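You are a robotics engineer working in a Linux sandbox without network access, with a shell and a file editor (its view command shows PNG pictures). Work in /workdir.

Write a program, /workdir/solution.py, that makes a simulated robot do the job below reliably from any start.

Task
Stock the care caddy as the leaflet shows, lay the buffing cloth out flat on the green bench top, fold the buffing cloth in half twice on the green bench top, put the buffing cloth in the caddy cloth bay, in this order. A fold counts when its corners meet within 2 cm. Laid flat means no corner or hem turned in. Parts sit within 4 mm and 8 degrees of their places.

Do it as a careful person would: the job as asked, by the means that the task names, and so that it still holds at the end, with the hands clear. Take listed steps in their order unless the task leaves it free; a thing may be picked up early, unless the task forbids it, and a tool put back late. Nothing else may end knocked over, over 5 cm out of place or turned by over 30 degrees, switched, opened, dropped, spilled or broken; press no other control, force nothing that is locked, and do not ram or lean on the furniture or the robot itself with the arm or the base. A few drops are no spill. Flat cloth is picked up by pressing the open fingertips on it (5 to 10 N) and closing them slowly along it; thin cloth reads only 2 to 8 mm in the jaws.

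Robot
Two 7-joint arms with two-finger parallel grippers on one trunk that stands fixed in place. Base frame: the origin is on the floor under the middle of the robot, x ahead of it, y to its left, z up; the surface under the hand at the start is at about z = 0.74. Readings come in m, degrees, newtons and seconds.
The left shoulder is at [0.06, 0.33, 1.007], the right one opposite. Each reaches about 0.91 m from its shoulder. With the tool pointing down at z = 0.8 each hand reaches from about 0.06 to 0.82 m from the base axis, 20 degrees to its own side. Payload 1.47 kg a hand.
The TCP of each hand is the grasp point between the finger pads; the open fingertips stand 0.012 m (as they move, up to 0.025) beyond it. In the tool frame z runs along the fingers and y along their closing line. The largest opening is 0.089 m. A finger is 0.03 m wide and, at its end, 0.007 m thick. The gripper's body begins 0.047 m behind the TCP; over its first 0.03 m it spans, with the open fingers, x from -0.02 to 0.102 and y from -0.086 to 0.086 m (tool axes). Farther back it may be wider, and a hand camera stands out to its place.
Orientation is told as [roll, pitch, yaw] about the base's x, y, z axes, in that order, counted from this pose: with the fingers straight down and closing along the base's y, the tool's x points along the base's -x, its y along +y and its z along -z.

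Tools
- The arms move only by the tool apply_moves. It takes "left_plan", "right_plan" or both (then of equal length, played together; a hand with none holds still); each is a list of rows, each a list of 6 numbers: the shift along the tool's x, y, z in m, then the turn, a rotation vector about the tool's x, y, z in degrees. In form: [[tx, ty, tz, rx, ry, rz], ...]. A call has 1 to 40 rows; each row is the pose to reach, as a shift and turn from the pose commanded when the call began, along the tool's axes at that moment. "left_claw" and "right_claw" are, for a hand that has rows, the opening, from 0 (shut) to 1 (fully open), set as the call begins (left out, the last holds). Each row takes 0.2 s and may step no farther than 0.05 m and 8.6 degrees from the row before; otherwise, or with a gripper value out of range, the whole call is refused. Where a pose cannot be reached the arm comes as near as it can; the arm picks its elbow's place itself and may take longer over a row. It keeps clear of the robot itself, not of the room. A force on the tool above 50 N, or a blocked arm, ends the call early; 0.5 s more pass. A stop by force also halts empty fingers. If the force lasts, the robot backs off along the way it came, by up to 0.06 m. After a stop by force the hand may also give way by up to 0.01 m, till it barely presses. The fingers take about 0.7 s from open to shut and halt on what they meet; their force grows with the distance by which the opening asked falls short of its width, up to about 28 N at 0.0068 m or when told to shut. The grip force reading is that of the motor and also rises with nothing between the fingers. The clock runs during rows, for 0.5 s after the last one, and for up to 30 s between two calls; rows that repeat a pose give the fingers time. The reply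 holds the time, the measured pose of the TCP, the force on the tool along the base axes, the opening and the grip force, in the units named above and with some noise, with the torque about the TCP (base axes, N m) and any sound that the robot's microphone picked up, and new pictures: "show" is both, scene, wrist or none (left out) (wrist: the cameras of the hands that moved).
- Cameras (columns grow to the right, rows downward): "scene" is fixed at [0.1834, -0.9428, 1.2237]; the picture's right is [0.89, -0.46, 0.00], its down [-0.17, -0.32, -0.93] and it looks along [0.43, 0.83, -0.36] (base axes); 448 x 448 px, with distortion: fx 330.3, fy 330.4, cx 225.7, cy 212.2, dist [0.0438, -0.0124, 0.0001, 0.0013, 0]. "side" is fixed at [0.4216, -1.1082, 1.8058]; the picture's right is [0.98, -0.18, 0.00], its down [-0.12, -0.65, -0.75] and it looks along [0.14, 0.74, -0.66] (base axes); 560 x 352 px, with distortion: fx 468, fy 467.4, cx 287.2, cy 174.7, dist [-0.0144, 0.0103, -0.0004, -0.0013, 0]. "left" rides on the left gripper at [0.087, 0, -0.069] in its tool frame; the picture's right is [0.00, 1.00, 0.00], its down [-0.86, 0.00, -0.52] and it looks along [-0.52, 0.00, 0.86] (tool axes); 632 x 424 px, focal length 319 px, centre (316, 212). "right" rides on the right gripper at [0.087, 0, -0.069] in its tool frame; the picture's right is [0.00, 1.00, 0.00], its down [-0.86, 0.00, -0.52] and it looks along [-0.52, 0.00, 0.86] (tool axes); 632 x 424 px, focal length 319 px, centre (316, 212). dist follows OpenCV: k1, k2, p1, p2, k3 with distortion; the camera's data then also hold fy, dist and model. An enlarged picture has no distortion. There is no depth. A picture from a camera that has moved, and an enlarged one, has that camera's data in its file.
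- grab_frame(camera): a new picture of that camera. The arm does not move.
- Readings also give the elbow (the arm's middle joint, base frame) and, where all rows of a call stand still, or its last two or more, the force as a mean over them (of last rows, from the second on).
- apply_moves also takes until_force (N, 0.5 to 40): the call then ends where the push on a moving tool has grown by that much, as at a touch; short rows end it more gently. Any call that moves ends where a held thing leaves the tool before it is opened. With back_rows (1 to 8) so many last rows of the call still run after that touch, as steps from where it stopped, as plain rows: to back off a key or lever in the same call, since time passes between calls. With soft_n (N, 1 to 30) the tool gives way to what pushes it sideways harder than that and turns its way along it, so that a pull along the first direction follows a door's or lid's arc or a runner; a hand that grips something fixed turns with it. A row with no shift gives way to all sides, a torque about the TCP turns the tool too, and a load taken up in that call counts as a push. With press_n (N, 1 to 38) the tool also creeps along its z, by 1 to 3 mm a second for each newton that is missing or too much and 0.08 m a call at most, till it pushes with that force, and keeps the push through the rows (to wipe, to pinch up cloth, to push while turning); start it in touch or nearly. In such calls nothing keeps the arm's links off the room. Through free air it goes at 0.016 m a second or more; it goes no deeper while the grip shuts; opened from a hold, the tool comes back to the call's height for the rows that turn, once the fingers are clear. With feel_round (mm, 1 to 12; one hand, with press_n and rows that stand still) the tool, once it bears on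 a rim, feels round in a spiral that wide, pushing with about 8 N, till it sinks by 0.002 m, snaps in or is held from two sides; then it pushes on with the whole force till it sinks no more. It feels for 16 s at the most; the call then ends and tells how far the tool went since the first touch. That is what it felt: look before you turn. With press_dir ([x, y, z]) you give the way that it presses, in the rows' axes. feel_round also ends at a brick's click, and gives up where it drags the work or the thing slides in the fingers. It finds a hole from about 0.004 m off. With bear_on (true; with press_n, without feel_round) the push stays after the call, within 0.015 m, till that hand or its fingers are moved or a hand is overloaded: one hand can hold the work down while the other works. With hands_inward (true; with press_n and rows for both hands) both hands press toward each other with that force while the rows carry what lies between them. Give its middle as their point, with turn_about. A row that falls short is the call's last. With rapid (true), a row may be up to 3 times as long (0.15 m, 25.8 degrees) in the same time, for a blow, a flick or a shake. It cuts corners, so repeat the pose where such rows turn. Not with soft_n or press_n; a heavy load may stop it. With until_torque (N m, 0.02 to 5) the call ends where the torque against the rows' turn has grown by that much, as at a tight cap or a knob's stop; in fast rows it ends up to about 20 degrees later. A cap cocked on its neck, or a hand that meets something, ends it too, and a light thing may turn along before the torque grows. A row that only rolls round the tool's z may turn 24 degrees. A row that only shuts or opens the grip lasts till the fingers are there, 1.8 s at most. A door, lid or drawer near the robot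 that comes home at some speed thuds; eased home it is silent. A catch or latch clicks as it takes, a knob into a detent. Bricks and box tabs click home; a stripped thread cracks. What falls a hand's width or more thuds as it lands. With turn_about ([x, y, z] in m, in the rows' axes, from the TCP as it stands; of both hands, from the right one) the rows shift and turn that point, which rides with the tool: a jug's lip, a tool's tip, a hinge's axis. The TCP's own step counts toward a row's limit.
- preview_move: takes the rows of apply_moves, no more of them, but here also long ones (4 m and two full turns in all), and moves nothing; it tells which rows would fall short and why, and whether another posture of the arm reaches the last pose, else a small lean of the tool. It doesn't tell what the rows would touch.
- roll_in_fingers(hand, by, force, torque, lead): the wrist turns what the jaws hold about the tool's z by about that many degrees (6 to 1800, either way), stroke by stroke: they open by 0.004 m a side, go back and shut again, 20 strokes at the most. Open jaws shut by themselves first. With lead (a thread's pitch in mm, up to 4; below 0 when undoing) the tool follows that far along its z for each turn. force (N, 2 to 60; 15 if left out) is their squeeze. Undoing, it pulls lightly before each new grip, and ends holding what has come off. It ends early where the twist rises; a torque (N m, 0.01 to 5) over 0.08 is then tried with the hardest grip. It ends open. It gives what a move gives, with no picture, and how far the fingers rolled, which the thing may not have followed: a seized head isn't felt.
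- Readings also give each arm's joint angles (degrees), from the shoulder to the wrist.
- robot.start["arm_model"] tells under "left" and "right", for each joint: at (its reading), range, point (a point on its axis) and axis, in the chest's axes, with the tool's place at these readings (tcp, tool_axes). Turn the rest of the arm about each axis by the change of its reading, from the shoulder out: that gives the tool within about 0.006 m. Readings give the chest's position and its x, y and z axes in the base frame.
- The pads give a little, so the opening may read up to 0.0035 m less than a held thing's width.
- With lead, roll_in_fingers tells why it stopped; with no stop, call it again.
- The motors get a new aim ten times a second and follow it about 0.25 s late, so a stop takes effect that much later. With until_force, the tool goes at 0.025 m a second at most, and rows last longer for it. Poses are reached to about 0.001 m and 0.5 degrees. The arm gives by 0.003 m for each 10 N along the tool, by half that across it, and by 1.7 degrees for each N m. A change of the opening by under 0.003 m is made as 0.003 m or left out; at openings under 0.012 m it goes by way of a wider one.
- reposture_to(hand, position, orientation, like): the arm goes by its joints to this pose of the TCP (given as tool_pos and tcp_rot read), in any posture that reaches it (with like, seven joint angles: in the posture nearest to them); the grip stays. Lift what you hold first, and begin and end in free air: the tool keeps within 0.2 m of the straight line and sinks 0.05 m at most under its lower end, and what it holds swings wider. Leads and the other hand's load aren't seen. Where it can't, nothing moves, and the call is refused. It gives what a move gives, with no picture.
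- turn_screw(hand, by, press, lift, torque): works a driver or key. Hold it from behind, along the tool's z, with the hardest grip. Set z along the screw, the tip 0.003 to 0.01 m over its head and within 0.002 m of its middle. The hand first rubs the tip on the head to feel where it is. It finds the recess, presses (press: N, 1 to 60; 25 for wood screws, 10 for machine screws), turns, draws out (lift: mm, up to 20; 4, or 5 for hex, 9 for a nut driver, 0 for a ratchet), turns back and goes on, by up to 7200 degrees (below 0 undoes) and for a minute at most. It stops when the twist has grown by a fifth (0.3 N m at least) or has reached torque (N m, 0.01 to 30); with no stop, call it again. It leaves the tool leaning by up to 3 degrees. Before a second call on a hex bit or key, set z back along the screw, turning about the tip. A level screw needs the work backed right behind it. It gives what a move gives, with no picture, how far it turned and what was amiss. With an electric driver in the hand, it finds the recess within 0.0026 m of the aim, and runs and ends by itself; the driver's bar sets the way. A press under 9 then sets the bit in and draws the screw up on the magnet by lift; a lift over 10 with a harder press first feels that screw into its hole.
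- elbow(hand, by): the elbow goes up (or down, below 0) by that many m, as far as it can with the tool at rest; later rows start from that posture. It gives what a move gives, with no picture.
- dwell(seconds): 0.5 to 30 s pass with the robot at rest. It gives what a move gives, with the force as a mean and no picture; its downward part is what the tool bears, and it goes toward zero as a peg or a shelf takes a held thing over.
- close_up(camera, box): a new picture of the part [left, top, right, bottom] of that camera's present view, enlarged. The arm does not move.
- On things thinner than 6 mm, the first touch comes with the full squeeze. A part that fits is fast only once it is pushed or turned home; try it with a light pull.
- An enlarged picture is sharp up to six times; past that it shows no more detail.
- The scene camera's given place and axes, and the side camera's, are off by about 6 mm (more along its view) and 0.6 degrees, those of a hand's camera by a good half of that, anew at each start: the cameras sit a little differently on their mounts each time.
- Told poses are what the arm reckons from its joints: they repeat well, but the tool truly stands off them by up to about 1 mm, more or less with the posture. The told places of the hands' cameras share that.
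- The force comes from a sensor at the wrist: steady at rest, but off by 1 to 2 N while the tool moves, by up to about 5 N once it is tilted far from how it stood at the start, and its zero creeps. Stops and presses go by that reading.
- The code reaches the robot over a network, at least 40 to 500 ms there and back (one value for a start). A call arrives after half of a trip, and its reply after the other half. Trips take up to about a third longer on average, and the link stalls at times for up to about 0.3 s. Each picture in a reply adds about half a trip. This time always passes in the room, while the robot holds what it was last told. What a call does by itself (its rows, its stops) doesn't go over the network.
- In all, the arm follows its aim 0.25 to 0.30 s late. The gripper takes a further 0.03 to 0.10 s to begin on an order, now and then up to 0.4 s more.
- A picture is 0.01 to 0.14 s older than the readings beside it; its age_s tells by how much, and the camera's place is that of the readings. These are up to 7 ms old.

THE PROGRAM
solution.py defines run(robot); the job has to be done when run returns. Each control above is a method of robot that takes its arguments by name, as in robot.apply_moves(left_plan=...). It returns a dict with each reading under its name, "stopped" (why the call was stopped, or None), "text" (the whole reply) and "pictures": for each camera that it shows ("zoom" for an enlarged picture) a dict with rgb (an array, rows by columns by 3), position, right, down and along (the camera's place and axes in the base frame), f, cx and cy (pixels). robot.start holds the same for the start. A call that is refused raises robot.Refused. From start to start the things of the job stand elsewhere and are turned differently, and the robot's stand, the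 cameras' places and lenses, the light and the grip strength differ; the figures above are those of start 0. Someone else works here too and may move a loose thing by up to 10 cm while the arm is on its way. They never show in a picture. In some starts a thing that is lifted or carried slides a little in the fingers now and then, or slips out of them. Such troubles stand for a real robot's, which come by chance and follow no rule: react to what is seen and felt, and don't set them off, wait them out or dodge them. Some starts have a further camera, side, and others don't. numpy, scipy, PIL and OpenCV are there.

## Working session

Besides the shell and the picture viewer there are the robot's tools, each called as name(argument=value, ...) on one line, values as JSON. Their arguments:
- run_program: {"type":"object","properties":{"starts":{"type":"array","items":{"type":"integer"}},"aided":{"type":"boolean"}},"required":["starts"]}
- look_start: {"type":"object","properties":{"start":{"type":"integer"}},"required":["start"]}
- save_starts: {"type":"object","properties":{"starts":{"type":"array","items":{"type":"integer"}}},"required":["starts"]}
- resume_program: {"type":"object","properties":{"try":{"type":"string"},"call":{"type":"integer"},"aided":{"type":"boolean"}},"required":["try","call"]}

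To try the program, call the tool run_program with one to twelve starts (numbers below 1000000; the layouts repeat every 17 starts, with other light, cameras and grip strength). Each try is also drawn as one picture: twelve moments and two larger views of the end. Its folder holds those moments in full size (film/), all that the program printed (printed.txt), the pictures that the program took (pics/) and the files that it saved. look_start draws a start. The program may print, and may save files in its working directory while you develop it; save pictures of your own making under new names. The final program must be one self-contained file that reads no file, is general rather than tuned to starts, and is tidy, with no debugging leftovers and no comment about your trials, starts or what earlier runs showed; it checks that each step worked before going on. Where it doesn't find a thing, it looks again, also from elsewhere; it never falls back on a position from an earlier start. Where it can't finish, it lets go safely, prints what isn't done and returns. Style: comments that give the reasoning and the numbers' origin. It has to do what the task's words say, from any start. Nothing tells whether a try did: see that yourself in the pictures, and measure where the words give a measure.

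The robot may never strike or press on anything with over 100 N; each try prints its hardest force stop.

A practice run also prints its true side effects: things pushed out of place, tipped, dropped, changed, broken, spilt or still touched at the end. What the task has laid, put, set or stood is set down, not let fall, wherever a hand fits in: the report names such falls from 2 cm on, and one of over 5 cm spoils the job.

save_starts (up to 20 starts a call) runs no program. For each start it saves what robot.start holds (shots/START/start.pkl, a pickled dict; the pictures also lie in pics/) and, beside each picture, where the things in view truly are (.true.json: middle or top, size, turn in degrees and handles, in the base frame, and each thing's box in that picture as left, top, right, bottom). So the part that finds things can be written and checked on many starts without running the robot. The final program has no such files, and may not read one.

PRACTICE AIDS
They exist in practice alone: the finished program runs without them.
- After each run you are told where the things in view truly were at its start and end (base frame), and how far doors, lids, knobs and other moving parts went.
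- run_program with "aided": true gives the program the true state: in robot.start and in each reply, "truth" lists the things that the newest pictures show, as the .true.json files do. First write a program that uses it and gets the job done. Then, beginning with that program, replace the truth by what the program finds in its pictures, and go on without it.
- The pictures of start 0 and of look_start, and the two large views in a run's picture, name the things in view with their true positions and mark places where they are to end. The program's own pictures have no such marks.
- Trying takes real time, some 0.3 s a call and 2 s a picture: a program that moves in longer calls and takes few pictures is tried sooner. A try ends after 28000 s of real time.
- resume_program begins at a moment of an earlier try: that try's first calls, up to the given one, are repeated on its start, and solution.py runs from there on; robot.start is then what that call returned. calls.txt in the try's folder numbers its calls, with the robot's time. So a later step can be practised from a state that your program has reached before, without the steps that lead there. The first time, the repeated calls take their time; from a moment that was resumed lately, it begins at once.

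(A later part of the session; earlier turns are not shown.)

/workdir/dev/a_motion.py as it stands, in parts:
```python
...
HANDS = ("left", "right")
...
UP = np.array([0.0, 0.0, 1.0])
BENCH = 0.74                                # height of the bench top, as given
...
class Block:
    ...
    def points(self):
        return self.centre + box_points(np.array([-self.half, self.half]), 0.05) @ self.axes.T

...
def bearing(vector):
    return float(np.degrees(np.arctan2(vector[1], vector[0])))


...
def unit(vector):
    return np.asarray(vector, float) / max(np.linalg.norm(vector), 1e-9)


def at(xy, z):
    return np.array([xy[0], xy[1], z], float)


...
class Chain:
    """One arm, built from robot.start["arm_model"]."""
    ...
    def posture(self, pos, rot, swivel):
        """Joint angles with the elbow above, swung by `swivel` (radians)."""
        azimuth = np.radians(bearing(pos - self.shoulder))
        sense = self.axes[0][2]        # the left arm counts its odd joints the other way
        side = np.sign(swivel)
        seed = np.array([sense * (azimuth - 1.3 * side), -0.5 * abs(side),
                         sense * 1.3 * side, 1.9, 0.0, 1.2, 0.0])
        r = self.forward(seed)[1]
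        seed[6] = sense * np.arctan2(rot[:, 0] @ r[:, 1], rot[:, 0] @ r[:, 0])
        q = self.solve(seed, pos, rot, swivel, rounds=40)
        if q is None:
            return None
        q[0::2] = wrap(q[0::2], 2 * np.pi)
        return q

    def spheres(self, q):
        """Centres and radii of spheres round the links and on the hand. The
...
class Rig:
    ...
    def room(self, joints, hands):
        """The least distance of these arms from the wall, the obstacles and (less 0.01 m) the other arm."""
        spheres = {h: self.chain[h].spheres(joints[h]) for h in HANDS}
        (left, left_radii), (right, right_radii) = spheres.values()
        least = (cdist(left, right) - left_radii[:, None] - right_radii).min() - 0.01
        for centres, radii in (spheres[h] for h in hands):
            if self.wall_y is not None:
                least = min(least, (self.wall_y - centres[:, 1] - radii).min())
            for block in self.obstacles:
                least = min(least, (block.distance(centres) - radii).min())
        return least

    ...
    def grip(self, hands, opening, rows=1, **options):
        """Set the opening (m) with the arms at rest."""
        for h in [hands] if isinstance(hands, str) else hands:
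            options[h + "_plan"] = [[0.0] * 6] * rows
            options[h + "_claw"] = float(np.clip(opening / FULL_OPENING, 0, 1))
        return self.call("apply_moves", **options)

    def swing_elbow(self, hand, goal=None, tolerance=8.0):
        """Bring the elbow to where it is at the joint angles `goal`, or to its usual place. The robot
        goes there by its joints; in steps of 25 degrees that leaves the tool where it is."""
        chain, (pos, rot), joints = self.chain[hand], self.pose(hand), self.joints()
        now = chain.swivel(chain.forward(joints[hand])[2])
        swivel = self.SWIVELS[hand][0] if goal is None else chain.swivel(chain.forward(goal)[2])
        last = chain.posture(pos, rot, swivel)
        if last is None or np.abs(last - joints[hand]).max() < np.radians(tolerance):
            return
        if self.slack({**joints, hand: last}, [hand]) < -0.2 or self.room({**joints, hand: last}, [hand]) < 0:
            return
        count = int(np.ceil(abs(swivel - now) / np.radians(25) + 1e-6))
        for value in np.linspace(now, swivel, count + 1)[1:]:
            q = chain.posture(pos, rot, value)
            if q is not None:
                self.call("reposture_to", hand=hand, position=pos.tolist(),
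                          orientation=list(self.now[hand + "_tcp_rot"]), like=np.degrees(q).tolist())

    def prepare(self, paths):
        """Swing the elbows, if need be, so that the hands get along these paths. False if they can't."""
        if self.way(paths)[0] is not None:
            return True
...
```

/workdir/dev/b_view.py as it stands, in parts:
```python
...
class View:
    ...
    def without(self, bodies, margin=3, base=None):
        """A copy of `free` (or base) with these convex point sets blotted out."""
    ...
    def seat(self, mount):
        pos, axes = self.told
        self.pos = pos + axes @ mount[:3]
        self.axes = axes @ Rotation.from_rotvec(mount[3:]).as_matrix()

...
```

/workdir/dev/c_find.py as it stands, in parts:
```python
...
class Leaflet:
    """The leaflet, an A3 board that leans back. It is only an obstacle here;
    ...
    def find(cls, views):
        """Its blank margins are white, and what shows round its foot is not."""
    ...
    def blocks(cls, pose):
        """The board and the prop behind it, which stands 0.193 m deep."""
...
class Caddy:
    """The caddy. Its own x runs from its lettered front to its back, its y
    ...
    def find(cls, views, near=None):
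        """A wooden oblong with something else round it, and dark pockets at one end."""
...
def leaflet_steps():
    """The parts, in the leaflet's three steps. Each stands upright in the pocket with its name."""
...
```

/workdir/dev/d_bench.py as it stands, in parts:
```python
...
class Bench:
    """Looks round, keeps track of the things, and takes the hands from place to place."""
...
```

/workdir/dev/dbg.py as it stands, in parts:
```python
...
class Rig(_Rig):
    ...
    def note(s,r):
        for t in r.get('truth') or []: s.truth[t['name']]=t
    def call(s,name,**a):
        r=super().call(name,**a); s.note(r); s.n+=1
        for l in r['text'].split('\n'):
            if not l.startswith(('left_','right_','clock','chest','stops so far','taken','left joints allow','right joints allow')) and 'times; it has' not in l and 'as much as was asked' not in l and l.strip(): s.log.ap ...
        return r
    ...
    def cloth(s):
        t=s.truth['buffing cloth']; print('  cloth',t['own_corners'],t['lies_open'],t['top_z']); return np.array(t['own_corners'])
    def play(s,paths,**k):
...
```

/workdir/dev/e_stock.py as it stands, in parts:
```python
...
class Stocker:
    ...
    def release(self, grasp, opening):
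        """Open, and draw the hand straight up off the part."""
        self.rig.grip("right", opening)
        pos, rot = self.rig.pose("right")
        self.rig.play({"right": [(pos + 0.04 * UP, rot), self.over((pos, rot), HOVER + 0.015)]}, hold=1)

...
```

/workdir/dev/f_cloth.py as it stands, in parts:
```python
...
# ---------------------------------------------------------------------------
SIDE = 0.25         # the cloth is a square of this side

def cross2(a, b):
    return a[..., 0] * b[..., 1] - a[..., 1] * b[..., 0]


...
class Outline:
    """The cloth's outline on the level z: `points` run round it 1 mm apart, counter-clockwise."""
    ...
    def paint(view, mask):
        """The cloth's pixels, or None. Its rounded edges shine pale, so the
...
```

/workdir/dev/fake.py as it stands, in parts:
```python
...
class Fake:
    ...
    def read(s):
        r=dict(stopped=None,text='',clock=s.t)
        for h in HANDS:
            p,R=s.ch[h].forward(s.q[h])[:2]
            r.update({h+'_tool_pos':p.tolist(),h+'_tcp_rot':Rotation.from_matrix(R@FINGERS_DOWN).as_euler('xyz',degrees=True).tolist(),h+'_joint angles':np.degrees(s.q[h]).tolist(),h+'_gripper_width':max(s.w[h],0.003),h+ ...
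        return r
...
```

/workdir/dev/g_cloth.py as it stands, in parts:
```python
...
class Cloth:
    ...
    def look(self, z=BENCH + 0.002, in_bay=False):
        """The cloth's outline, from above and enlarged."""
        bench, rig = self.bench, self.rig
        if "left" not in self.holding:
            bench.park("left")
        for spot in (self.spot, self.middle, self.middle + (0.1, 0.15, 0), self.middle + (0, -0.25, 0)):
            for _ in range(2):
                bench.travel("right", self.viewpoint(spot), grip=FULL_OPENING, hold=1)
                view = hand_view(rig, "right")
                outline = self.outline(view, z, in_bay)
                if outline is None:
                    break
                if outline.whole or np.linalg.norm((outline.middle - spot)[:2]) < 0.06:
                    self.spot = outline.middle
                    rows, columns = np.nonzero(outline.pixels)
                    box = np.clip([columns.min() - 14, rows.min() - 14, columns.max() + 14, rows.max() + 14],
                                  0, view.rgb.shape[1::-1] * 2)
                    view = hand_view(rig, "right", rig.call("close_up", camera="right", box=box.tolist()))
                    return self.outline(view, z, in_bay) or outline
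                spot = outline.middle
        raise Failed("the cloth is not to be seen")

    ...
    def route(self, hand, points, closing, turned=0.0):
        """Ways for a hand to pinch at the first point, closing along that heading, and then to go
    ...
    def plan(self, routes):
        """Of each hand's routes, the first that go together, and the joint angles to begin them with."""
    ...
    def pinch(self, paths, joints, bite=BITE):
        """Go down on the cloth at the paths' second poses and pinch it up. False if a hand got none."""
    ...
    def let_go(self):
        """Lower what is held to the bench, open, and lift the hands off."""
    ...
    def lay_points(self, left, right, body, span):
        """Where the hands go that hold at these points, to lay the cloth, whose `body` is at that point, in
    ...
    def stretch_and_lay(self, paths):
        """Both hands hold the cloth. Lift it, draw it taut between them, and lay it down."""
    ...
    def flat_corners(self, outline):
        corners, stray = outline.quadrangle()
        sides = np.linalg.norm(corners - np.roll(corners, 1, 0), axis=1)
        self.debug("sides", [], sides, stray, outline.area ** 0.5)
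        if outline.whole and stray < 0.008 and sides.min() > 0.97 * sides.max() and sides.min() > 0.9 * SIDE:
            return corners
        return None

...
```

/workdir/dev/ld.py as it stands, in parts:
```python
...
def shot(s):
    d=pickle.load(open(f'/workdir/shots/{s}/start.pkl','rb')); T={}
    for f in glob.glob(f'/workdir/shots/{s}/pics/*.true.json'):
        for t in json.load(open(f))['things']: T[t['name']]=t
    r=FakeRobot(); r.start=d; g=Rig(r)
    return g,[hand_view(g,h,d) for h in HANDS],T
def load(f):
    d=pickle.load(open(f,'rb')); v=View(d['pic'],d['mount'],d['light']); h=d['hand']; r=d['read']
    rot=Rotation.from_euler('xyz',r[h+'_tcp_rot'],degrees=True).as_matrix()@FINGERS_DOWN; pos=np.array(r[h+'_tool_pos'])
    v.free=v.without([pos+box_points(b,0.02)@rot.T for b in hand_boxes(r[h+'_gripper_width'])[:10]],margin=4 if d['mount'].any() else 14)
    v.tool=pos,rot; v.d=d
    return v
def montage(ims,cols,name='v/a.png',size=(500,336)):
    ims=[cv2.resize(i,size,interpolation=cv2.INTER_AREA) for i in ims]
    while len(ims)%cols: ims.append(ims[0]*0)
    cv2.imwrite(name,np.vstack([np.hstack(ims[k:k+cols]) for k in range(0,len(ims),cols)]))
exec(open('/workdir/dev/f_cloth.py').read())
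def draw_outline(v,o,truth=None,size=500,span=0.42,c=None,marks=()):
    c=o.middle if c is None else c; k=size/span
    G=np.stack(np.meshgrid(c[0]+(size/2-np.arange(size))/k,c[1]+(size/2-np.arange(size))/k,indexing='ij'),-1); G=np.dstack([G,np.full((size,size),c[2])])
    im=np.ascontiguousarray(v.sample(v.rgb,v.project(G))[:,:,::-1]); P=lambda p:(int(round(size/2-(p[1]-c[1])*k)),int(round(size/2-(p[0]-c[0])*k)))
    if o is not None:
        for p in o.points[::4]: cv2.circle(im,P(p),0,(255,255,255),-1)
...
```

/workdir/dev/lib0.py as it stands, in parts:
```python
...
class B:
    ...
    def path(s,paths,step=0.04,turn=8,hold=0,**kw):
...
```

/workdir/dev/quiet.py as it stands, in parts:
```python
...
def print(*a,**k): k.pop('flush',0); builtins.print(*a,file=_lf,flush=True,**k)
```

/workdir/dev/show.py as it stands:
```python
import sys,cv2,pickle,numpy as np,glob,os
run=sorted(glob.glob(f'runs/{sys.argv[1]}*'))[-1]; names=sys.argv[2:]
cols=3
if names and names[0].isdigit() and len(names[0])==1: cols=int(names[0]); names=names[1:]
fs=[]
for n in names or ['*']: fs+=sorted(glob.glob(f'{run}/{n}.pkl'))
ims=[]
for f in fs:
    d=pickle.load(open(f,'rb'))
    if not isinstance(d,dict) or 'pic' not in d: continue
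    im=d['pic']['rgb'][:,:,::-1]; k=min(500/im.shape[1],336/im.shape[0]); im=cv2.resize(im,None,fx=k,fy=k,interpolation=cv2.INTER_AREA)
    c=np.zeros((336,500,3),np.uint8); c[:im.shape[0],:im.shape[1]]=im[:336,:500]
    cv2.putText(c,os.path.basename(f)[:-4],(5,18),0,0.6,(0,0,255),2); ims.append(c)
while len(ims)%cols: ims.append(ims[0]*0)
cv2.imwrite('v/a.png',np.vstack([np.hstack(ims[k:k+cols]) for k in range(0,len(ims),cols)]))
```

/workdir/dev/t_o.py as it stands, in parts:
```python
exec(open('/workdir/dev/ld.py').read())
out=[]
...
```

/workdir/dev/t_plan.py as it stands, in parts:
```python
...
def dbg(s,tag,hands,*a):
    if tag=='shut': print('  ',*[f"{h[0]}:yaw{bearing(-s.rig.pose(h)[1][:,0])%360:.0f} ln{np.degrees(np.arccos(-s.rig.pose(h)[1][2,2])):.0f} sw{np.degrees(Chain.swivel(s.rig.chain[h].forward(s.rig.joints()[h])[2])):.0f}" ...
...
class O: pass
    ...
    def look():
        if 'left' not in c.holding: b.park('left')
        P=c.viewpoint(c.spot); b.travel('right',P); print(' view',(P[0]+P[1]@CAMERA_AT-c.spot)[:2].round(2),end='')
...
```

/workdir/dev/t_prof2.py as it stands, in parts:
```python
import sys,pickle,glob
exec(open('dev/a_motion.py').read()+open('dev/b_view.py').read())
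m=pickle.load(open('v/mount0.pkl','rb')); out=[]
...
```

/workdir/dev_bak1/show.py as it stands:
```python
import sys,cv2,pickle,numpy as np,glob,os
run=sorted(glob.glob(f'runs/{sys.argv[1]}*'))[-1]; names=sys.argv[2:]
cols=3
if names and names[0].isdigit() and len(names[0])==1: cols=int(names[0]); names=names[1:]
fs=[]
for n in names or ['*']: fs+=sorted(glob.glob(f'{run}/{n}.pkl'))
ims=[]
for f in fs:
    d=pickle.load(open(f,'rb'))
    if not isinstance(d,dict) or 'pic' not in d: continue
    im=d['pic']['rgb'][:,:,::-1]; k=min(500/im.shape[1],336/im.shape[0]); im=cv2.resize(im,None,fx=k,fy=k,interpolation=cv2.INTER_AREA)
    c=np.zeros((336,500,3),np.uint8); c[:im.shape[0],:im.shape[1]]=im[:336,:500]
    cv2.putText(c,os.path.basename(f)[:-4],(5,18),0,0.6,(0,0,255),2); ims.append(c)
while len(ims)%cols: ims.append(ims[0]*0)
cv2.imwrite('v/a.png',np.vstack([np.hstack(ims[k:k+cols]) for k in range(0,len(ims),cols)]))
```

```bash
cd /workdir && python3 - <<'E'
p='dev/ld.py'; s=open(p).read()
s=s.replace("exec(open('/workdir/dev/f_cloth.py').read())","exec(open('/workdir/dev/f_cloth.py').read())\ndef outline_of(v,z=BENCH+0.002):\n    m=v.free.copy(); T=v.d['truth'].get('care caddy')\n    cube=np.indices((2,2,2)).reshape(3,-1).T*2-1\n    if T and v.d['truth']['buffing cloth']['centre'][1]>T['centre'][1]+0.15: m=v.without([np.array(T['centre'])+cube*[0.1,0.166,0.017]])\n    p=Outline.paint(v,m); return None if p is None else Outline(v,p,m,z)")
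open(p,'w').write(s)
E
cat > dev/story.py <<'E'
# story.py RUN_startS [from [to]]: top views and side snapshots in order
exec(open('/workdir/dev/ld.py').read())
import os
ims=[]; N=330
for spec in sys.argv[1:]:
    run,*r=spec.split(':'); lo=int(r[0]) if r and r[0] else 0; hi=int(r[1]) if len(r)>1 else 9999
    run=run.replace('/','_start')
    fs=sorted(glob.glob(f'runs/{run}/p*r.pkl')+glob.glob(f'runs/{run}/x*.pkl'),key=lambda f:int(os.path.basename(f)[1:4]))
    for f in fs:
        b=os.path.basename(f); n=int(b[1:4])
        if not lo<=n<=hi: continue
        if b[0]=='x':
            im=pickle.load(open(f,'rb'))['pic']['rgb'][:,:,::-1]; h,w=im.shape[:2]; im=np.ascontiguousarray(im[:,max(w-h,0)//2:max(w-h,0)//2+h])
        else:
            d=pickle.load(open(f,'rb'))
            if d['who'] not in ('look','enlarged') or d['pic']['f']<345: continue
            v=load(f); o=outline_of(v)
            if o is None: continue
            im=draw_outline(v,o,d['truth'].get('buffing cloth',{}).get('own_corners'),size=N,span=max(0.25,np.ptp(o.points,axis=0).max()+0.07))
        im=cv2.resize(im,(N,N),interpolation=cv2.INTER_AREA); cv2.putText(im,run.split('start')[1]+' '+b[1:-4],(4,16),0,0.5,(255,255,255),2); ims.append(im)
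montage(ims,min(6,len(ims)),size=(N,N)); print(len(ims))
E
python3 dev/story.py 019/0 019/14
```

```text
21
```

View /workdir/v/a.png

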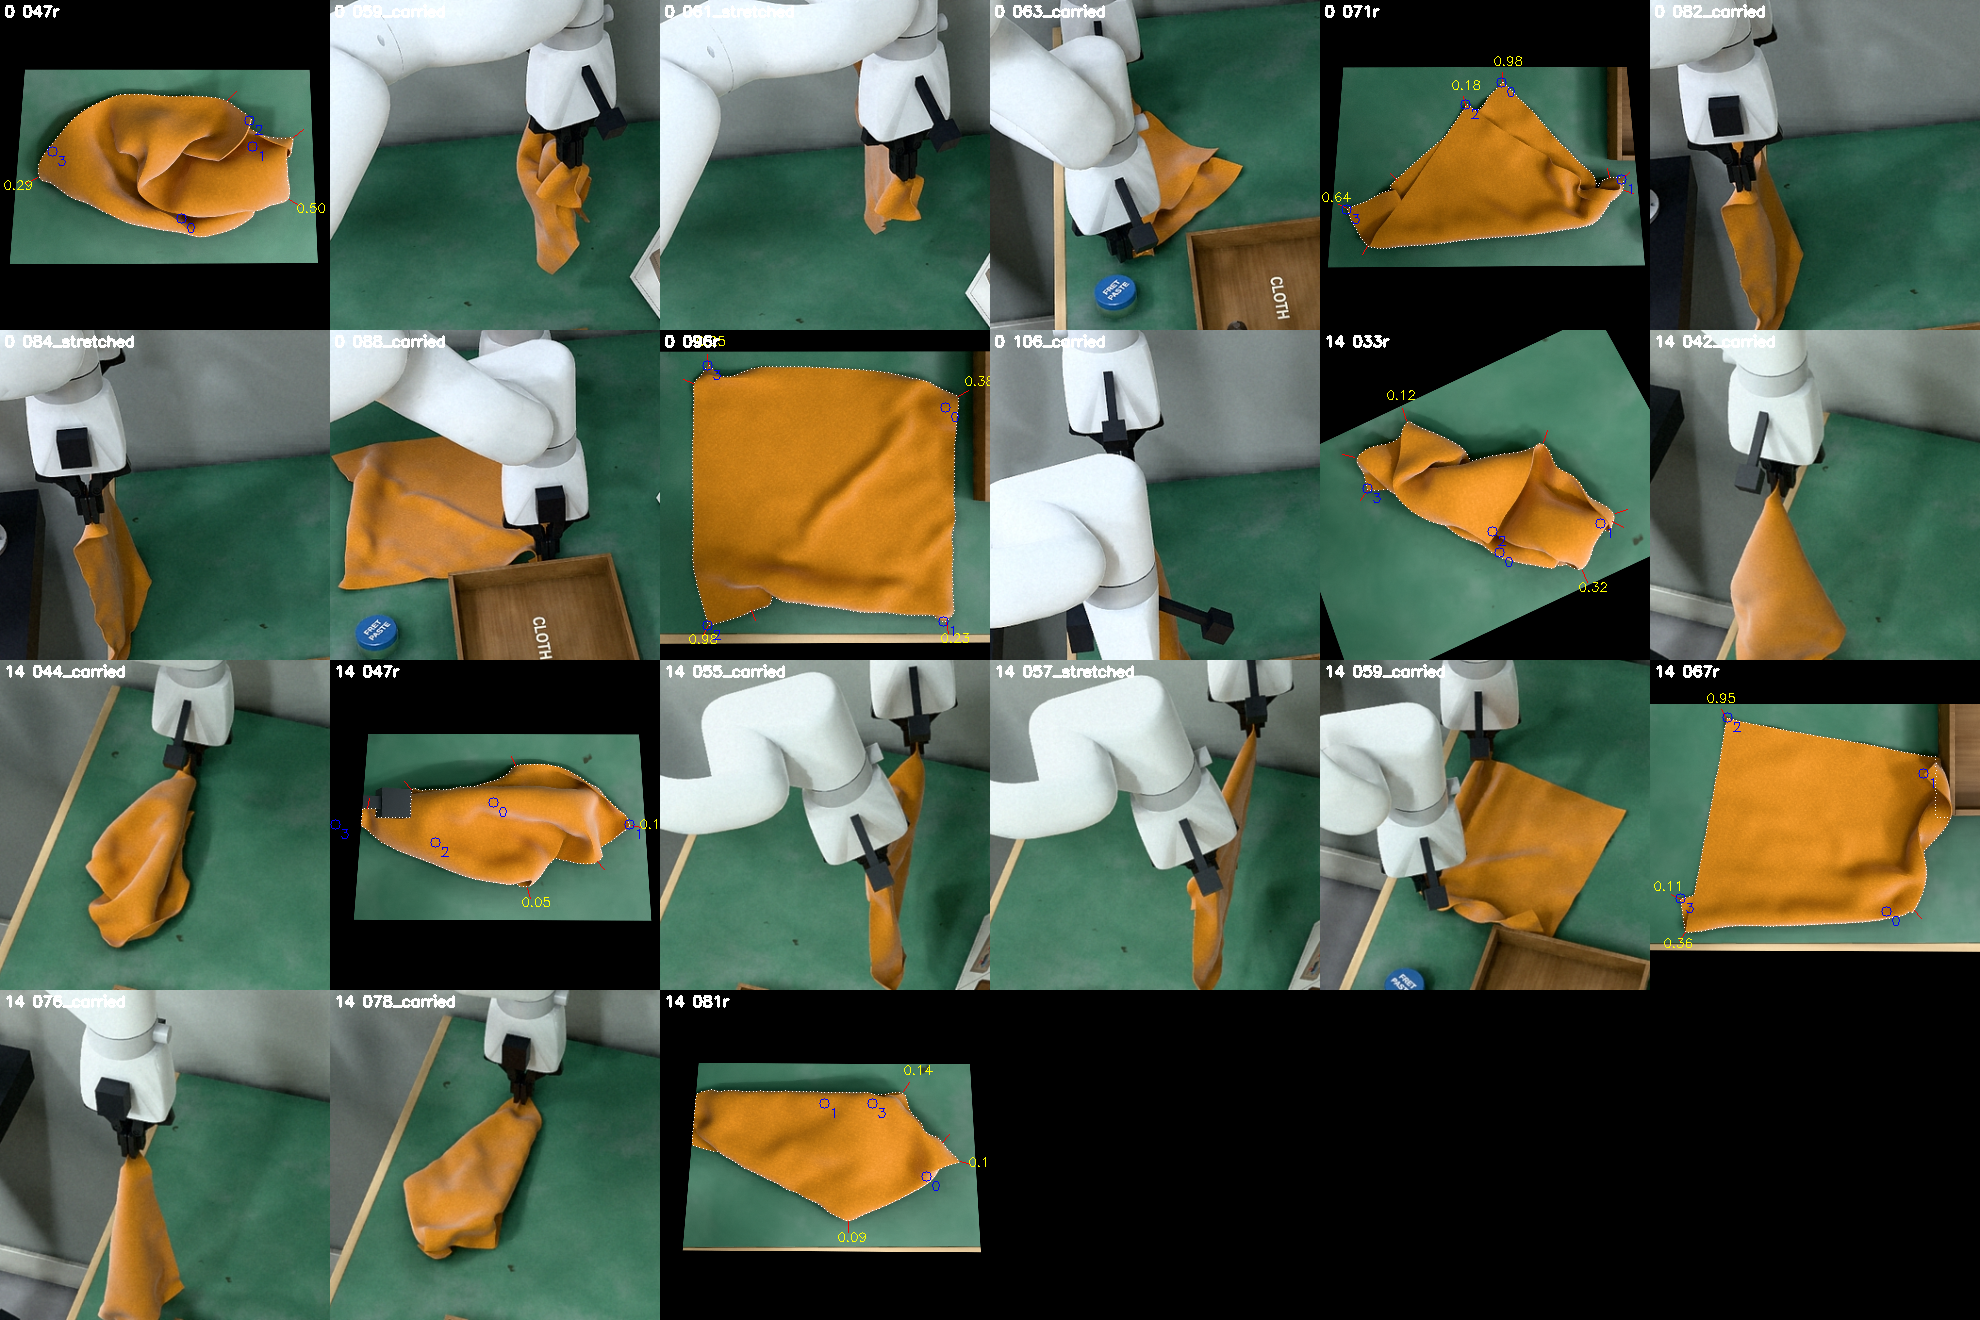

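```bash
cd /workdir && python3 dev/story.py 019/5 019/7 019/10 019/11 019/12 019/15; sed -n '70,76p' runs/019_start5/calls.txt | cut -c1-400; ls runs/019_start5 | head -40 | tr '\n' ' '; ls runs/019_start5/pics | tail -5
```

```text
38
70 118.1 s apply_moves
71 118.2 s close_up
72 122.7 s apply_moves
73 122.8 s close_up
74 126.1 s apply_moves
calls.txt film film.png log.txt p000l.pkl p000r.pkl p006r.pkl p008r.pkl p010r.pkl p012r.pkl p014r.pkl p016r.pkl p019r.pkl p021r.pkl p024r.pkl p029r.pkl p032r.pkl p035r.pkl p037r.pkl p040r.pkl p045r.pkl p047r.pkl p048r.pkl p062r.pkl p063r.pkl pics printed.txt solution.py x071_carried.pkl x073_carried.pkl 078_zoom.png
088_zoom.json
088_zoom.png
091_zoom.json
091_zoom.png
```

View /workdir/v/a.png

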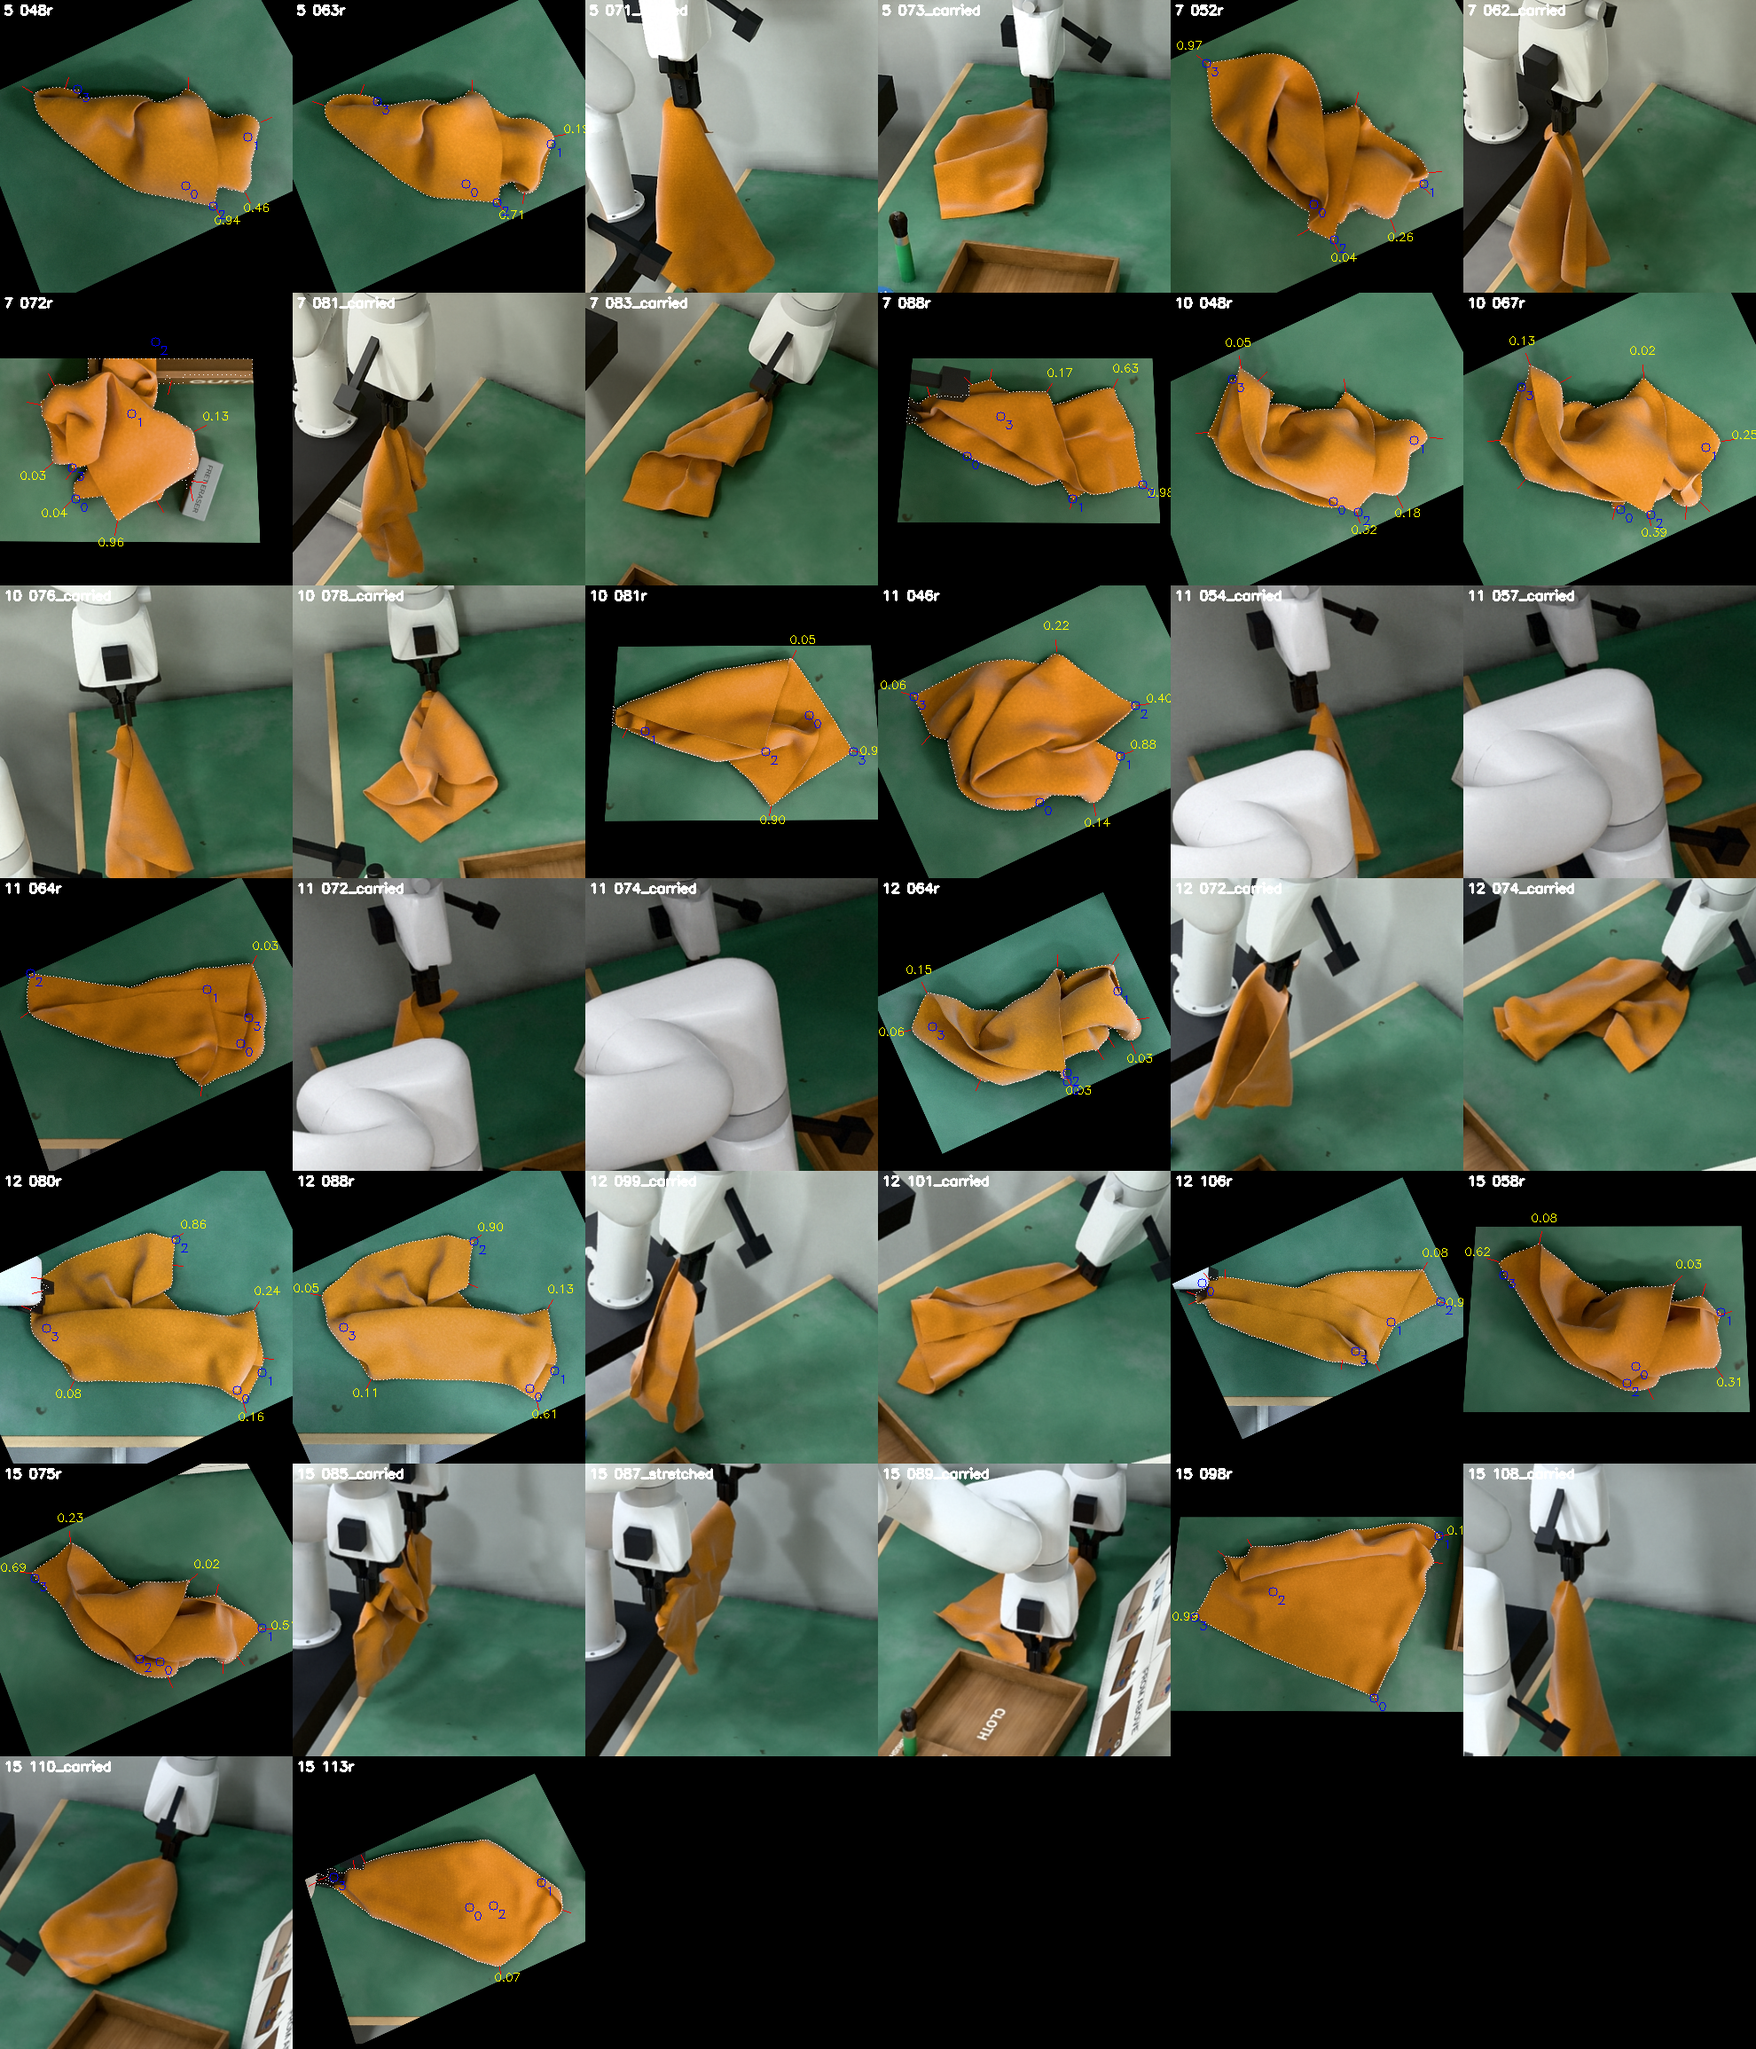

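```bash
cd /workdir && python3 - <<'E'
exec(open('dev/fake.py').read())
r=Fake(14); ch=r.ch
for f in sorted(glob.glob('runs/019_start*/p*r.pkl')):
    d=pickle.load(open(f,'rb'))
    if d['who']!='look' or d['pic']['f']>345: continue
    S={h:ch[h].spheres(np.radians(d['read'][h+'_joint angles'])) for h in HANDS}
    D=cdist(S['left'][0],S['right'][0])-S['left'][1][:,None]-S['right'][1]; i,j=np.unravel_index(D.argmin(),D.shape)
    if D.min()<0.09: print(f,round(D.min(),3),i,j,S['left'][0][i],S['right'][0][j])
print(len(Chain.HAND))
E
```

```text
runs/019_start0/p046r.pkl 0.038 6 139 [0.328 0.303 1.247] [0.368 0.229 1.263]
runs/019_start0/p070r.pkl 0.042 4 139 [0.242 0.252 1.233] [0.288 0.18  1.261]
runs/019_start0/p095r.pkl 0.075 6 160 [0.328 0.304 1.246] [0.324 0.181 1.243]
runs/019_start10/p063r.pkl 0.057 6 139 [0.329 0.302 1.246] [0.394 0.221 1.26 ]
runs/019_start10/p080r.pkl 0.03 4 90 [0.433 0.291 1.077] [0.463 0.241 1.129]
runs/019_start11/p063r.pkl 0.071 4 139 [0.257 0.336 1.249] [0.332 0.243 1.261]
runs/019_start12/p063r.pkl 0.06 4 159 [0.257 0.348 1.25 ] [0.3   0.249 1.245]
runs/019_start12/p087r.pkl 0.073 6 249 [0.304 0.444 1.246] [0.345 0.33  1.23 ]
runs/019_start14/p046r.pkl 0.032 4 90 [0.426 0.291 1.078] [0.459 0.241 1.13 ]
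runs/019_start14/p066r.pkl 0.086 6 139 [0.343 0.295 1.247] [0.414 0.183 1.261]
runs/019_start14/p080r.pkl 0.031 4 90 [0.428 0.282 1.074] [0.46  0.236 1.13 ]
runs/019_start15/p057r.pkl 0.029 6 139 [0.333 0.349 1.247] [0.367 0.282 1.261]
runs/019_start15/p072r.pkl 0.026 6 189 [0.364 0.335 1.246] [0.398 0.27  1.242]
runs/019_start15/p074r.pkl 0.032 4 140 [0.263 0.281 1.233] [0.318 0.223 1.233]
runs/019_start15/p097r.pkl 0.064 4 139 [0.227 0.326 1.255] [0.29  0.233 1.26 ]
runs/019_start15/p112r.pkl 0.047 0 140 [0.202 0.202 1.235] [0.247 0.118 1.232]
runs/019_start5/p047r.pkl 0.079 6 160 [0.342 0.338 1.246] [0.393 0.222 1.24 ]
runs/019_start5/p062r.pkl 0.044 4 160 [0.245 0.294 1.244] [0.273 0.206 1.241]
runs/019_start7/p051r.pkl 0.084 6 160 [0.332 0.389 1.247] [0.393 0.272 1.241]
runs/019_start7/p068r.pkl 0.062 6 189 [0.336 0.386 1.246] [0.323 0.279 1.23 ]
runs/019_start7/p087r.pkl 0.055 4 90 [0.338 0.431 1.101] [0.316 0.336 1.129]
246
```

```bash
cd /workdir && python3 - <<'E'
p='dev/a_motion.py'; s=open(p).read()
s=s.replace('''        seed = np.array([sense * (azimuth - 1.3 * side), -0.5 * abs(side),
                         sense * 1.3 * side, 1.9, 0.0, 1.2, 0.0])''','''        seed = np.array([sense * (azimuth + 1.3 * side), 0.5 * abs(side),
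                         -sense * 1.3 * side, 1.9, 0.0, 1.2, 0.0])''')
s=s.replace('''        """The least distance of these arms from the wall, the obstacles and (less 0.01 m) the other arm."""
        spheres = {h: self.chain[h].spheres(joints[h]) for h in HANDS}
        (left, left_radii), (right, right_radii) = spheres.values()
        least = (cdist(left, right) - left_radii[:, None] - right_radii).min() - 0.01
''','''        """The least distance of these arms from the wall, the obstacles and the other arm. The
        robot itself halts where a link comes within 0.03 m of the other arm, so that much is taken off."""
        spheres = {h: self.chain[h].spheres(joints[h]) for h in HANDS}
        (left, left_radii), (right, right_radii) = spheres.values()
        link = (left_radii[:, None] + right_radii) > 0
        least = (cdist(left, right) - left_radii[:, None] - right_radii - np.where(link, 0.035, 0.012)).min()
''')
s=s.replace('''            if q is not None:
                self.call("reposture_to", hand=hand, position=pos.tolist(),
                          orientation=list(self.now[hand + "_tcp_rot"]), like=np.degrees(q).tolist())
''','''            try:
                if q is not None:
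                    self.call("reposture_to", hand=hand, position=pos.tolist(),
                              orientation=list(self.now[hand + "_tcp_rot"]), like=np.degrees(q).tolist())
            except self.robot.Refused:
                return
''')
open(p,'w').write(s)
p='dev/f_cloth.py'; s=open(p).read(); s=s.replace("SIDE = 0.25 ","SIDE = 0.29 "); open(p,'w').write(s)
p='dev/dbg.py'; s=open(p).read()
s=s.replace("        r=super().call(name,**a); s.note(r); s.n+=1\n","""        try: r=super().call(name,**a)
        except s.robot.Refused as e: print('   REFUSED',name,e,a.get('hand'),a.get('like'),np.degrees(s.joints()[a.get('hand','left')])); raise
        s.note(r); s.n+=1
        if 'other arm' in r['text']: print('   ARMS',round(s.room(s.joints(),[]),3),[np.degrees(q).round().tolist() for q in s.joints().values()])
""")
open(p,'w').write(s)
E
cat > dev/mkres.py <<'E'
# mkres.py RUN_startS -> dev/res.py : a bench as that run knew it
exec(open('/workdir/dev/ld.py').read())
run=sys.argv[1].replace('/','_start'); n=int(run.split('start')[1])
d=pickle.load(open(sorted(glob.glob(f'runs/{run}/p*r.pkl'))[-1],'rb')); c=d['truth']['care caddy']
g,vs,T=shot(n%17); lf=Leaflet.find(vs); c0=T['care caddy']['centre']
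open('/workdir/dev/res.py','w').write(f'''
def resumed(robot):
    b=Bench.__new__(Bench); g=b.rig=Rig(robot); b.steps=leaflet_steps(); b.parts=sum(b.steps,[])
    b.caddy=Caddy([{c['centre'][0]},{c['centre'][1]},np.radians({c['yaw']+90})]); b.front={c0[0]-0.254}; g.wall_y={c0[1]+0.667}
    b.leaflet=np.array({lf.tolist()}); g.obstacles=Leaflet.blocks(b.leaflet); g.mount['right']=np.array({d['mount'].tolist()}); g.hasside=True
    g.call('dwell',seconds=0.5)
    for p in b.parts: p.pose=p.seat(b.caddy); p.seated=True
    return b
''')
E
python3 dev/mkres.py 019/0
cat > dev/x2.py <<'E'
SNAP=()
def wrist(g,tag):
    for h in HANDS:
        p=g.call('close_up',camera=h,box=[196,170,436,330])['pictures']['zoom']; pickle.dump(dict(pic=p),open(f'x{g.n:03d}_{tag}_{h[0]}.pkl','wb'))
def cycle(c,far,bite,insets,release):
    g=c.rig; o=c.look(); c.flat_corners(o); T=np.array(g.truth['buffing cloth']['own_corners']); order=np.argsort(T[:,0]); P=sorted(T[order[2:] if far else order[:2]],key=lambda p:-p[1]); body=T.mean(0)
    grips={}
    for i,h in enumerate(HANDS):
        along=unit(at(P[1-i]-P[i],0)); across=np.cross(UP,along)*np.sign(cross2(along,body-P[i])); grips[h]=at(P[i]+0.014*along+insets[i]*across,BENCH),bearing(across)
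    l,r=grips['left'][0],grips['right'][0]; points,turned=c.lay_points(l,r,body,np.linalg.norm(r-l)-0.005)
    paths,joints=c.plan({h:c.route(h,points[h],grips[h][1],turned) for h in HANDS})
    c.pinch(paths,joints,bite); wrist(g,'shut')
    c.let_go=lambda:None; c.stretch_and_lay(paths); del c.let_go
    wrist(g,'laid'); release(c); wrist(g,'open'); c.let_go()
def plain(c): c.rig.grip(HANDS,0.035,rows=2)
def run(robot):
    b=resumed(robot); g=b.rig; c=Cloth(b); c.middle[0]+=0.01
    try:
        cycle(c,False,0.03,(0.022,0.010),plain)
        o=c.look(); c.flat_corners(o)
    except Exception: print(traceback.format_exc()[-900:])
E
./mk.sh quiet.py r1.py c1.py res.py x2.py; python3 dev/t_plan.py 0 14 12
```

```text
2216 ../solution.py

start 0 0.278 -0.036
  fan view [-0.01 -0.  ]   l:yaw190 ln0 sw-45 -> True cpu0.8 sim28 rep2
  spread view [-0.08 -0.04]   r:yaw225 ln0 sw-0 FAILED there is no clear way for the left arm cpu1.0 sim21 rep3
  near view [-0.01 -0.  ]   r:yaw270 ln0 sw0 l:yaw90 ln0 sw-30 -> True cpu0.9 sim28 rep1
  far view [-0.01 -0.  ]   r:yaw270 ln0 sw-1 l:yaw270 ln0 sw-32 FAILED there is no clear way for the left arm cpu0.7 sim27 rep2
  fold1 view [-0.01  0.  ]   r:yaw270 ln0 sw-0 l:yaw90 ln0 sw-30 -> None cpu0.8 sim35 rep5
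  fold2 view [-0.01 -0.  ]   l:yaw180 ln0 sw-33 -> None cpu0.6 sim28 rep1
  bay view [-0.01 -0.  ]   r:yaw180 ln0 sw3 -> None cpu0.5 sim28 rep2
start 14 0.428 -0.036
  fan view [-0.08 -0.04]   l:yaw190 ln0 sw-31 -> True cpu0.9 sim28 rep2
  spread view [-0.01 -0.  ]   r:yaw225 ln0 sw0 FAILED there is no clear way for the left arm cpu1.4 sim20 rep2
  near view [-0.01 -0.  ]   r:yaw90 ln0 sw0 l:yaw90 ln0 sw-27 -> True cpu1.5 sim31 rep2
  far view [-0.01  0.  ]   r:yaw270 ln10 sw-4 l:yaw270 ln0 sw-45 FAILED there is no clear way for the left arm cpu1.9 sim30 rep3
  fold1 view [-0.01  0.  ]   r:yaw90 ln0 sw0 l:yaw90 ln0 sw-27 -> None cpu0.9 sim31 rep3
  fold2 view [-0.01  0.  ]   l:yaw180 ln0 sw-31 -> None cpu0.8 sim29 rep1
  bay view [-0.01  0.  ]   r:yaw180 ln10 sw3 -> None cpu1.6 sim29 rep2
start 12 0.278 0.164
  fan view [-0.01 -0.16]   l:yaw190 ln0 sw-35 -> True cpu1.4 sim23 rep0
  spread view [-0.08 -0.04]   r:yaw225 ln20 sw3 FAILED there is no clear way for the left arm cpu2.6 sim23 rep4
  near FAILED there is no clear way for the left arm cpu0.7 sim6 rep3
  far FAILED there is no clear way for the left arm cpu0.7 sim0 rep0
  fold1 FAILED there is no clear way for the left arm cpu0.7 sim0 rep0
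  fold2 FAILED there is no clear way for the left arm cpu0.7 sim0 rep0
  bay FAILED there is no clear way for the left arm cpu0.7 sim0 rep0
```

resume_program(try="019_start0", call=96, aided=true)

```text
start 0: the program ran to its end; ended at 247 s after 17 calls; force stops 0; side effects: none; picture: runs/020_start0/film.png
truly, at the start (base frame, m): guitar polish bottle middle [0.393, -0.368, 0.796], turned -91.0 degrees; lemon oil bottle middle [0.301, -0.284, 0.789], turned 161.0 degrees; fret paste tin middle [0.343, -0.108, 0.753], turned 46.0 degrees; string cleaner stick middle [0.376, -0.269, 0.78], turned 45.0 degrees; fret eraser middle [0.445, 0.059, 0.754], turned -123.0 degrees; dusting brush middle [0.466, -0.008, 0.79], turned -83.0 degrees; buffing cloth middle [0.529, 0.203, 0.759], its own corners [[0.486, 0.209, 0.741], [0.553, 0.142, 0.741], [0.571, 0.149, 0.801], [0.549, 0.329, 0.742]], 25% lying open; green bench top top [0.678, 0.035, 0.74], turned 90.0 degrees; caddy cloth bay top [0.532, -0.136, 0.746], turned 90.0 degrees; care caddy middle [0.532, -0.202, 0.757], turned -90.0 degrees
truly, at the end (base frame, m): guitar polish bottle middle [0.393, -0.368, 0.796], turned -91.0 degrees; lemon oil bottle middle [0.301, -0.284, 0.789], turned 161.0 degrees; fret paste tin middle [0.343, -0.108, 0.753], turned 46.0 degrees; string cleaner stick middle [0.376, -0.269, 0.78], turned 45.0 degrees; fret eraser middle [0.466, -0.327, 0.774], turned -90.0 degrees; dusting brush middle [0.472, -0.26, 0.798], turned -83.0 degrees; buffing cloth middle [0.435, 0.128, 0.744], its own corners [[0.536, -0.006, 0.741], [0.312, 0.006, 0.751], [0.298, 0.257, 0.748], [0.577, 0.26, 0.741]], 86% lying open; green bench top top [0.678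, 0.035, 0.74], turned 90.0 degrees; caddy cloth bay top [0.532, -0.136, 0.746], turned 90.0 degrees; care kit leaflet middle [0.859, -0.095, 0.873], turned -76.0 degrees; care caddy middle [0.532, -0.202, 0.757], turned -90.0 degrees
```

```bash
cd /workdir; cat runs/020_start0/log.txt | cut -c1-250; python3 dev/story.py 020/0
```

```text
#4 t=209 sides [285, 268, 292, 266] 22 276
    truth [[535, -6, 741], [298, -4, 741], [294, 256, 741], [581, 256, 741]] 0.85 0.77
#11 t=230 pressed r[309, 11, 742] yaw111 ln1 sw3 F[0.1, -1.0, 5.4] w30.0 l[317, 242, 743] yaw91 ln0 sw-36 F[-0.6, 0.8, 6.7] w30.0
#12 t=237 shut r[309, 11, 742] yaw111 ln0 sw3 F[-0.2, 0.7, 5.1] w0.0 l[318, 242, 743] yaw91 ln0 sw-36 F[0.0, -0.8, 4.7] w2.4
#17 t=247 carried l[609, 262, 1038] yaw93 ln0 sw-39 F[0.0, -0.1, 0.4] w35.1 r[608, 36, 1040] yaw113 ln10 sw10 F[0.0, -0.2, -0.2] w34.9
   WHY ['left'] [array([ 609.,  411., 1063.])] [array([  48.,   32.,  -74.,   81.,   31.,   90., -111.]), array([ 45.,  30., -18.,  64.,  10.,  77.,  96.])] (np.float64(0.44), np.float64(-0.004))
^^^^^^^^^^^^^^^
  File "solution.py", line 2208, in cycle
    c.let_go=lambda:None; c.stretch_and_lay(paths); del c.let_go
                          ~~~~~~~~~~~~~~~~~^^^^^^^
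  File "solution.py", line 1948, in stretch_and_lay
    rig.go("left", pos + (0, max(SIDE * 1.3 - span, 0.01), 0), rot, step=0.005, until_force=3.5)
    ~~~~~~^^^^^^^^^^^^^^^^^^^^^^^^^^^^^^^^^^^^^^^^^^^^^^^^^^^^^^^^^^^^^^^^^^^^^^^^^^^^^^^^^^^^^^
  File "solution.py", line 363, in go
    return self.play({hand: [(np.asarray(pos, float), rot)]}, **options)
           ~~~~~~~~~^^^^^^^^^^^^^^^^^^^^^^^^^^^^^^^^^^^^^^^^^^^^^^^^^^^^
  File "solution.py", line 2115, in play
    try: return super().play(paths,**k)
                ~~~~~~~~~~~~^^^^^^^^^^^
  File "solution.py", line 344, in play
    raise Failed(f"there is no clear way for the {' and '.join(paths)} arm")
<run_path>.Failed: there is no clear way for the left arm

3
```

```bash
cd /workdir && python3 dev/show.py 020 2 'x*shut*'
```

```text
(no output)
```

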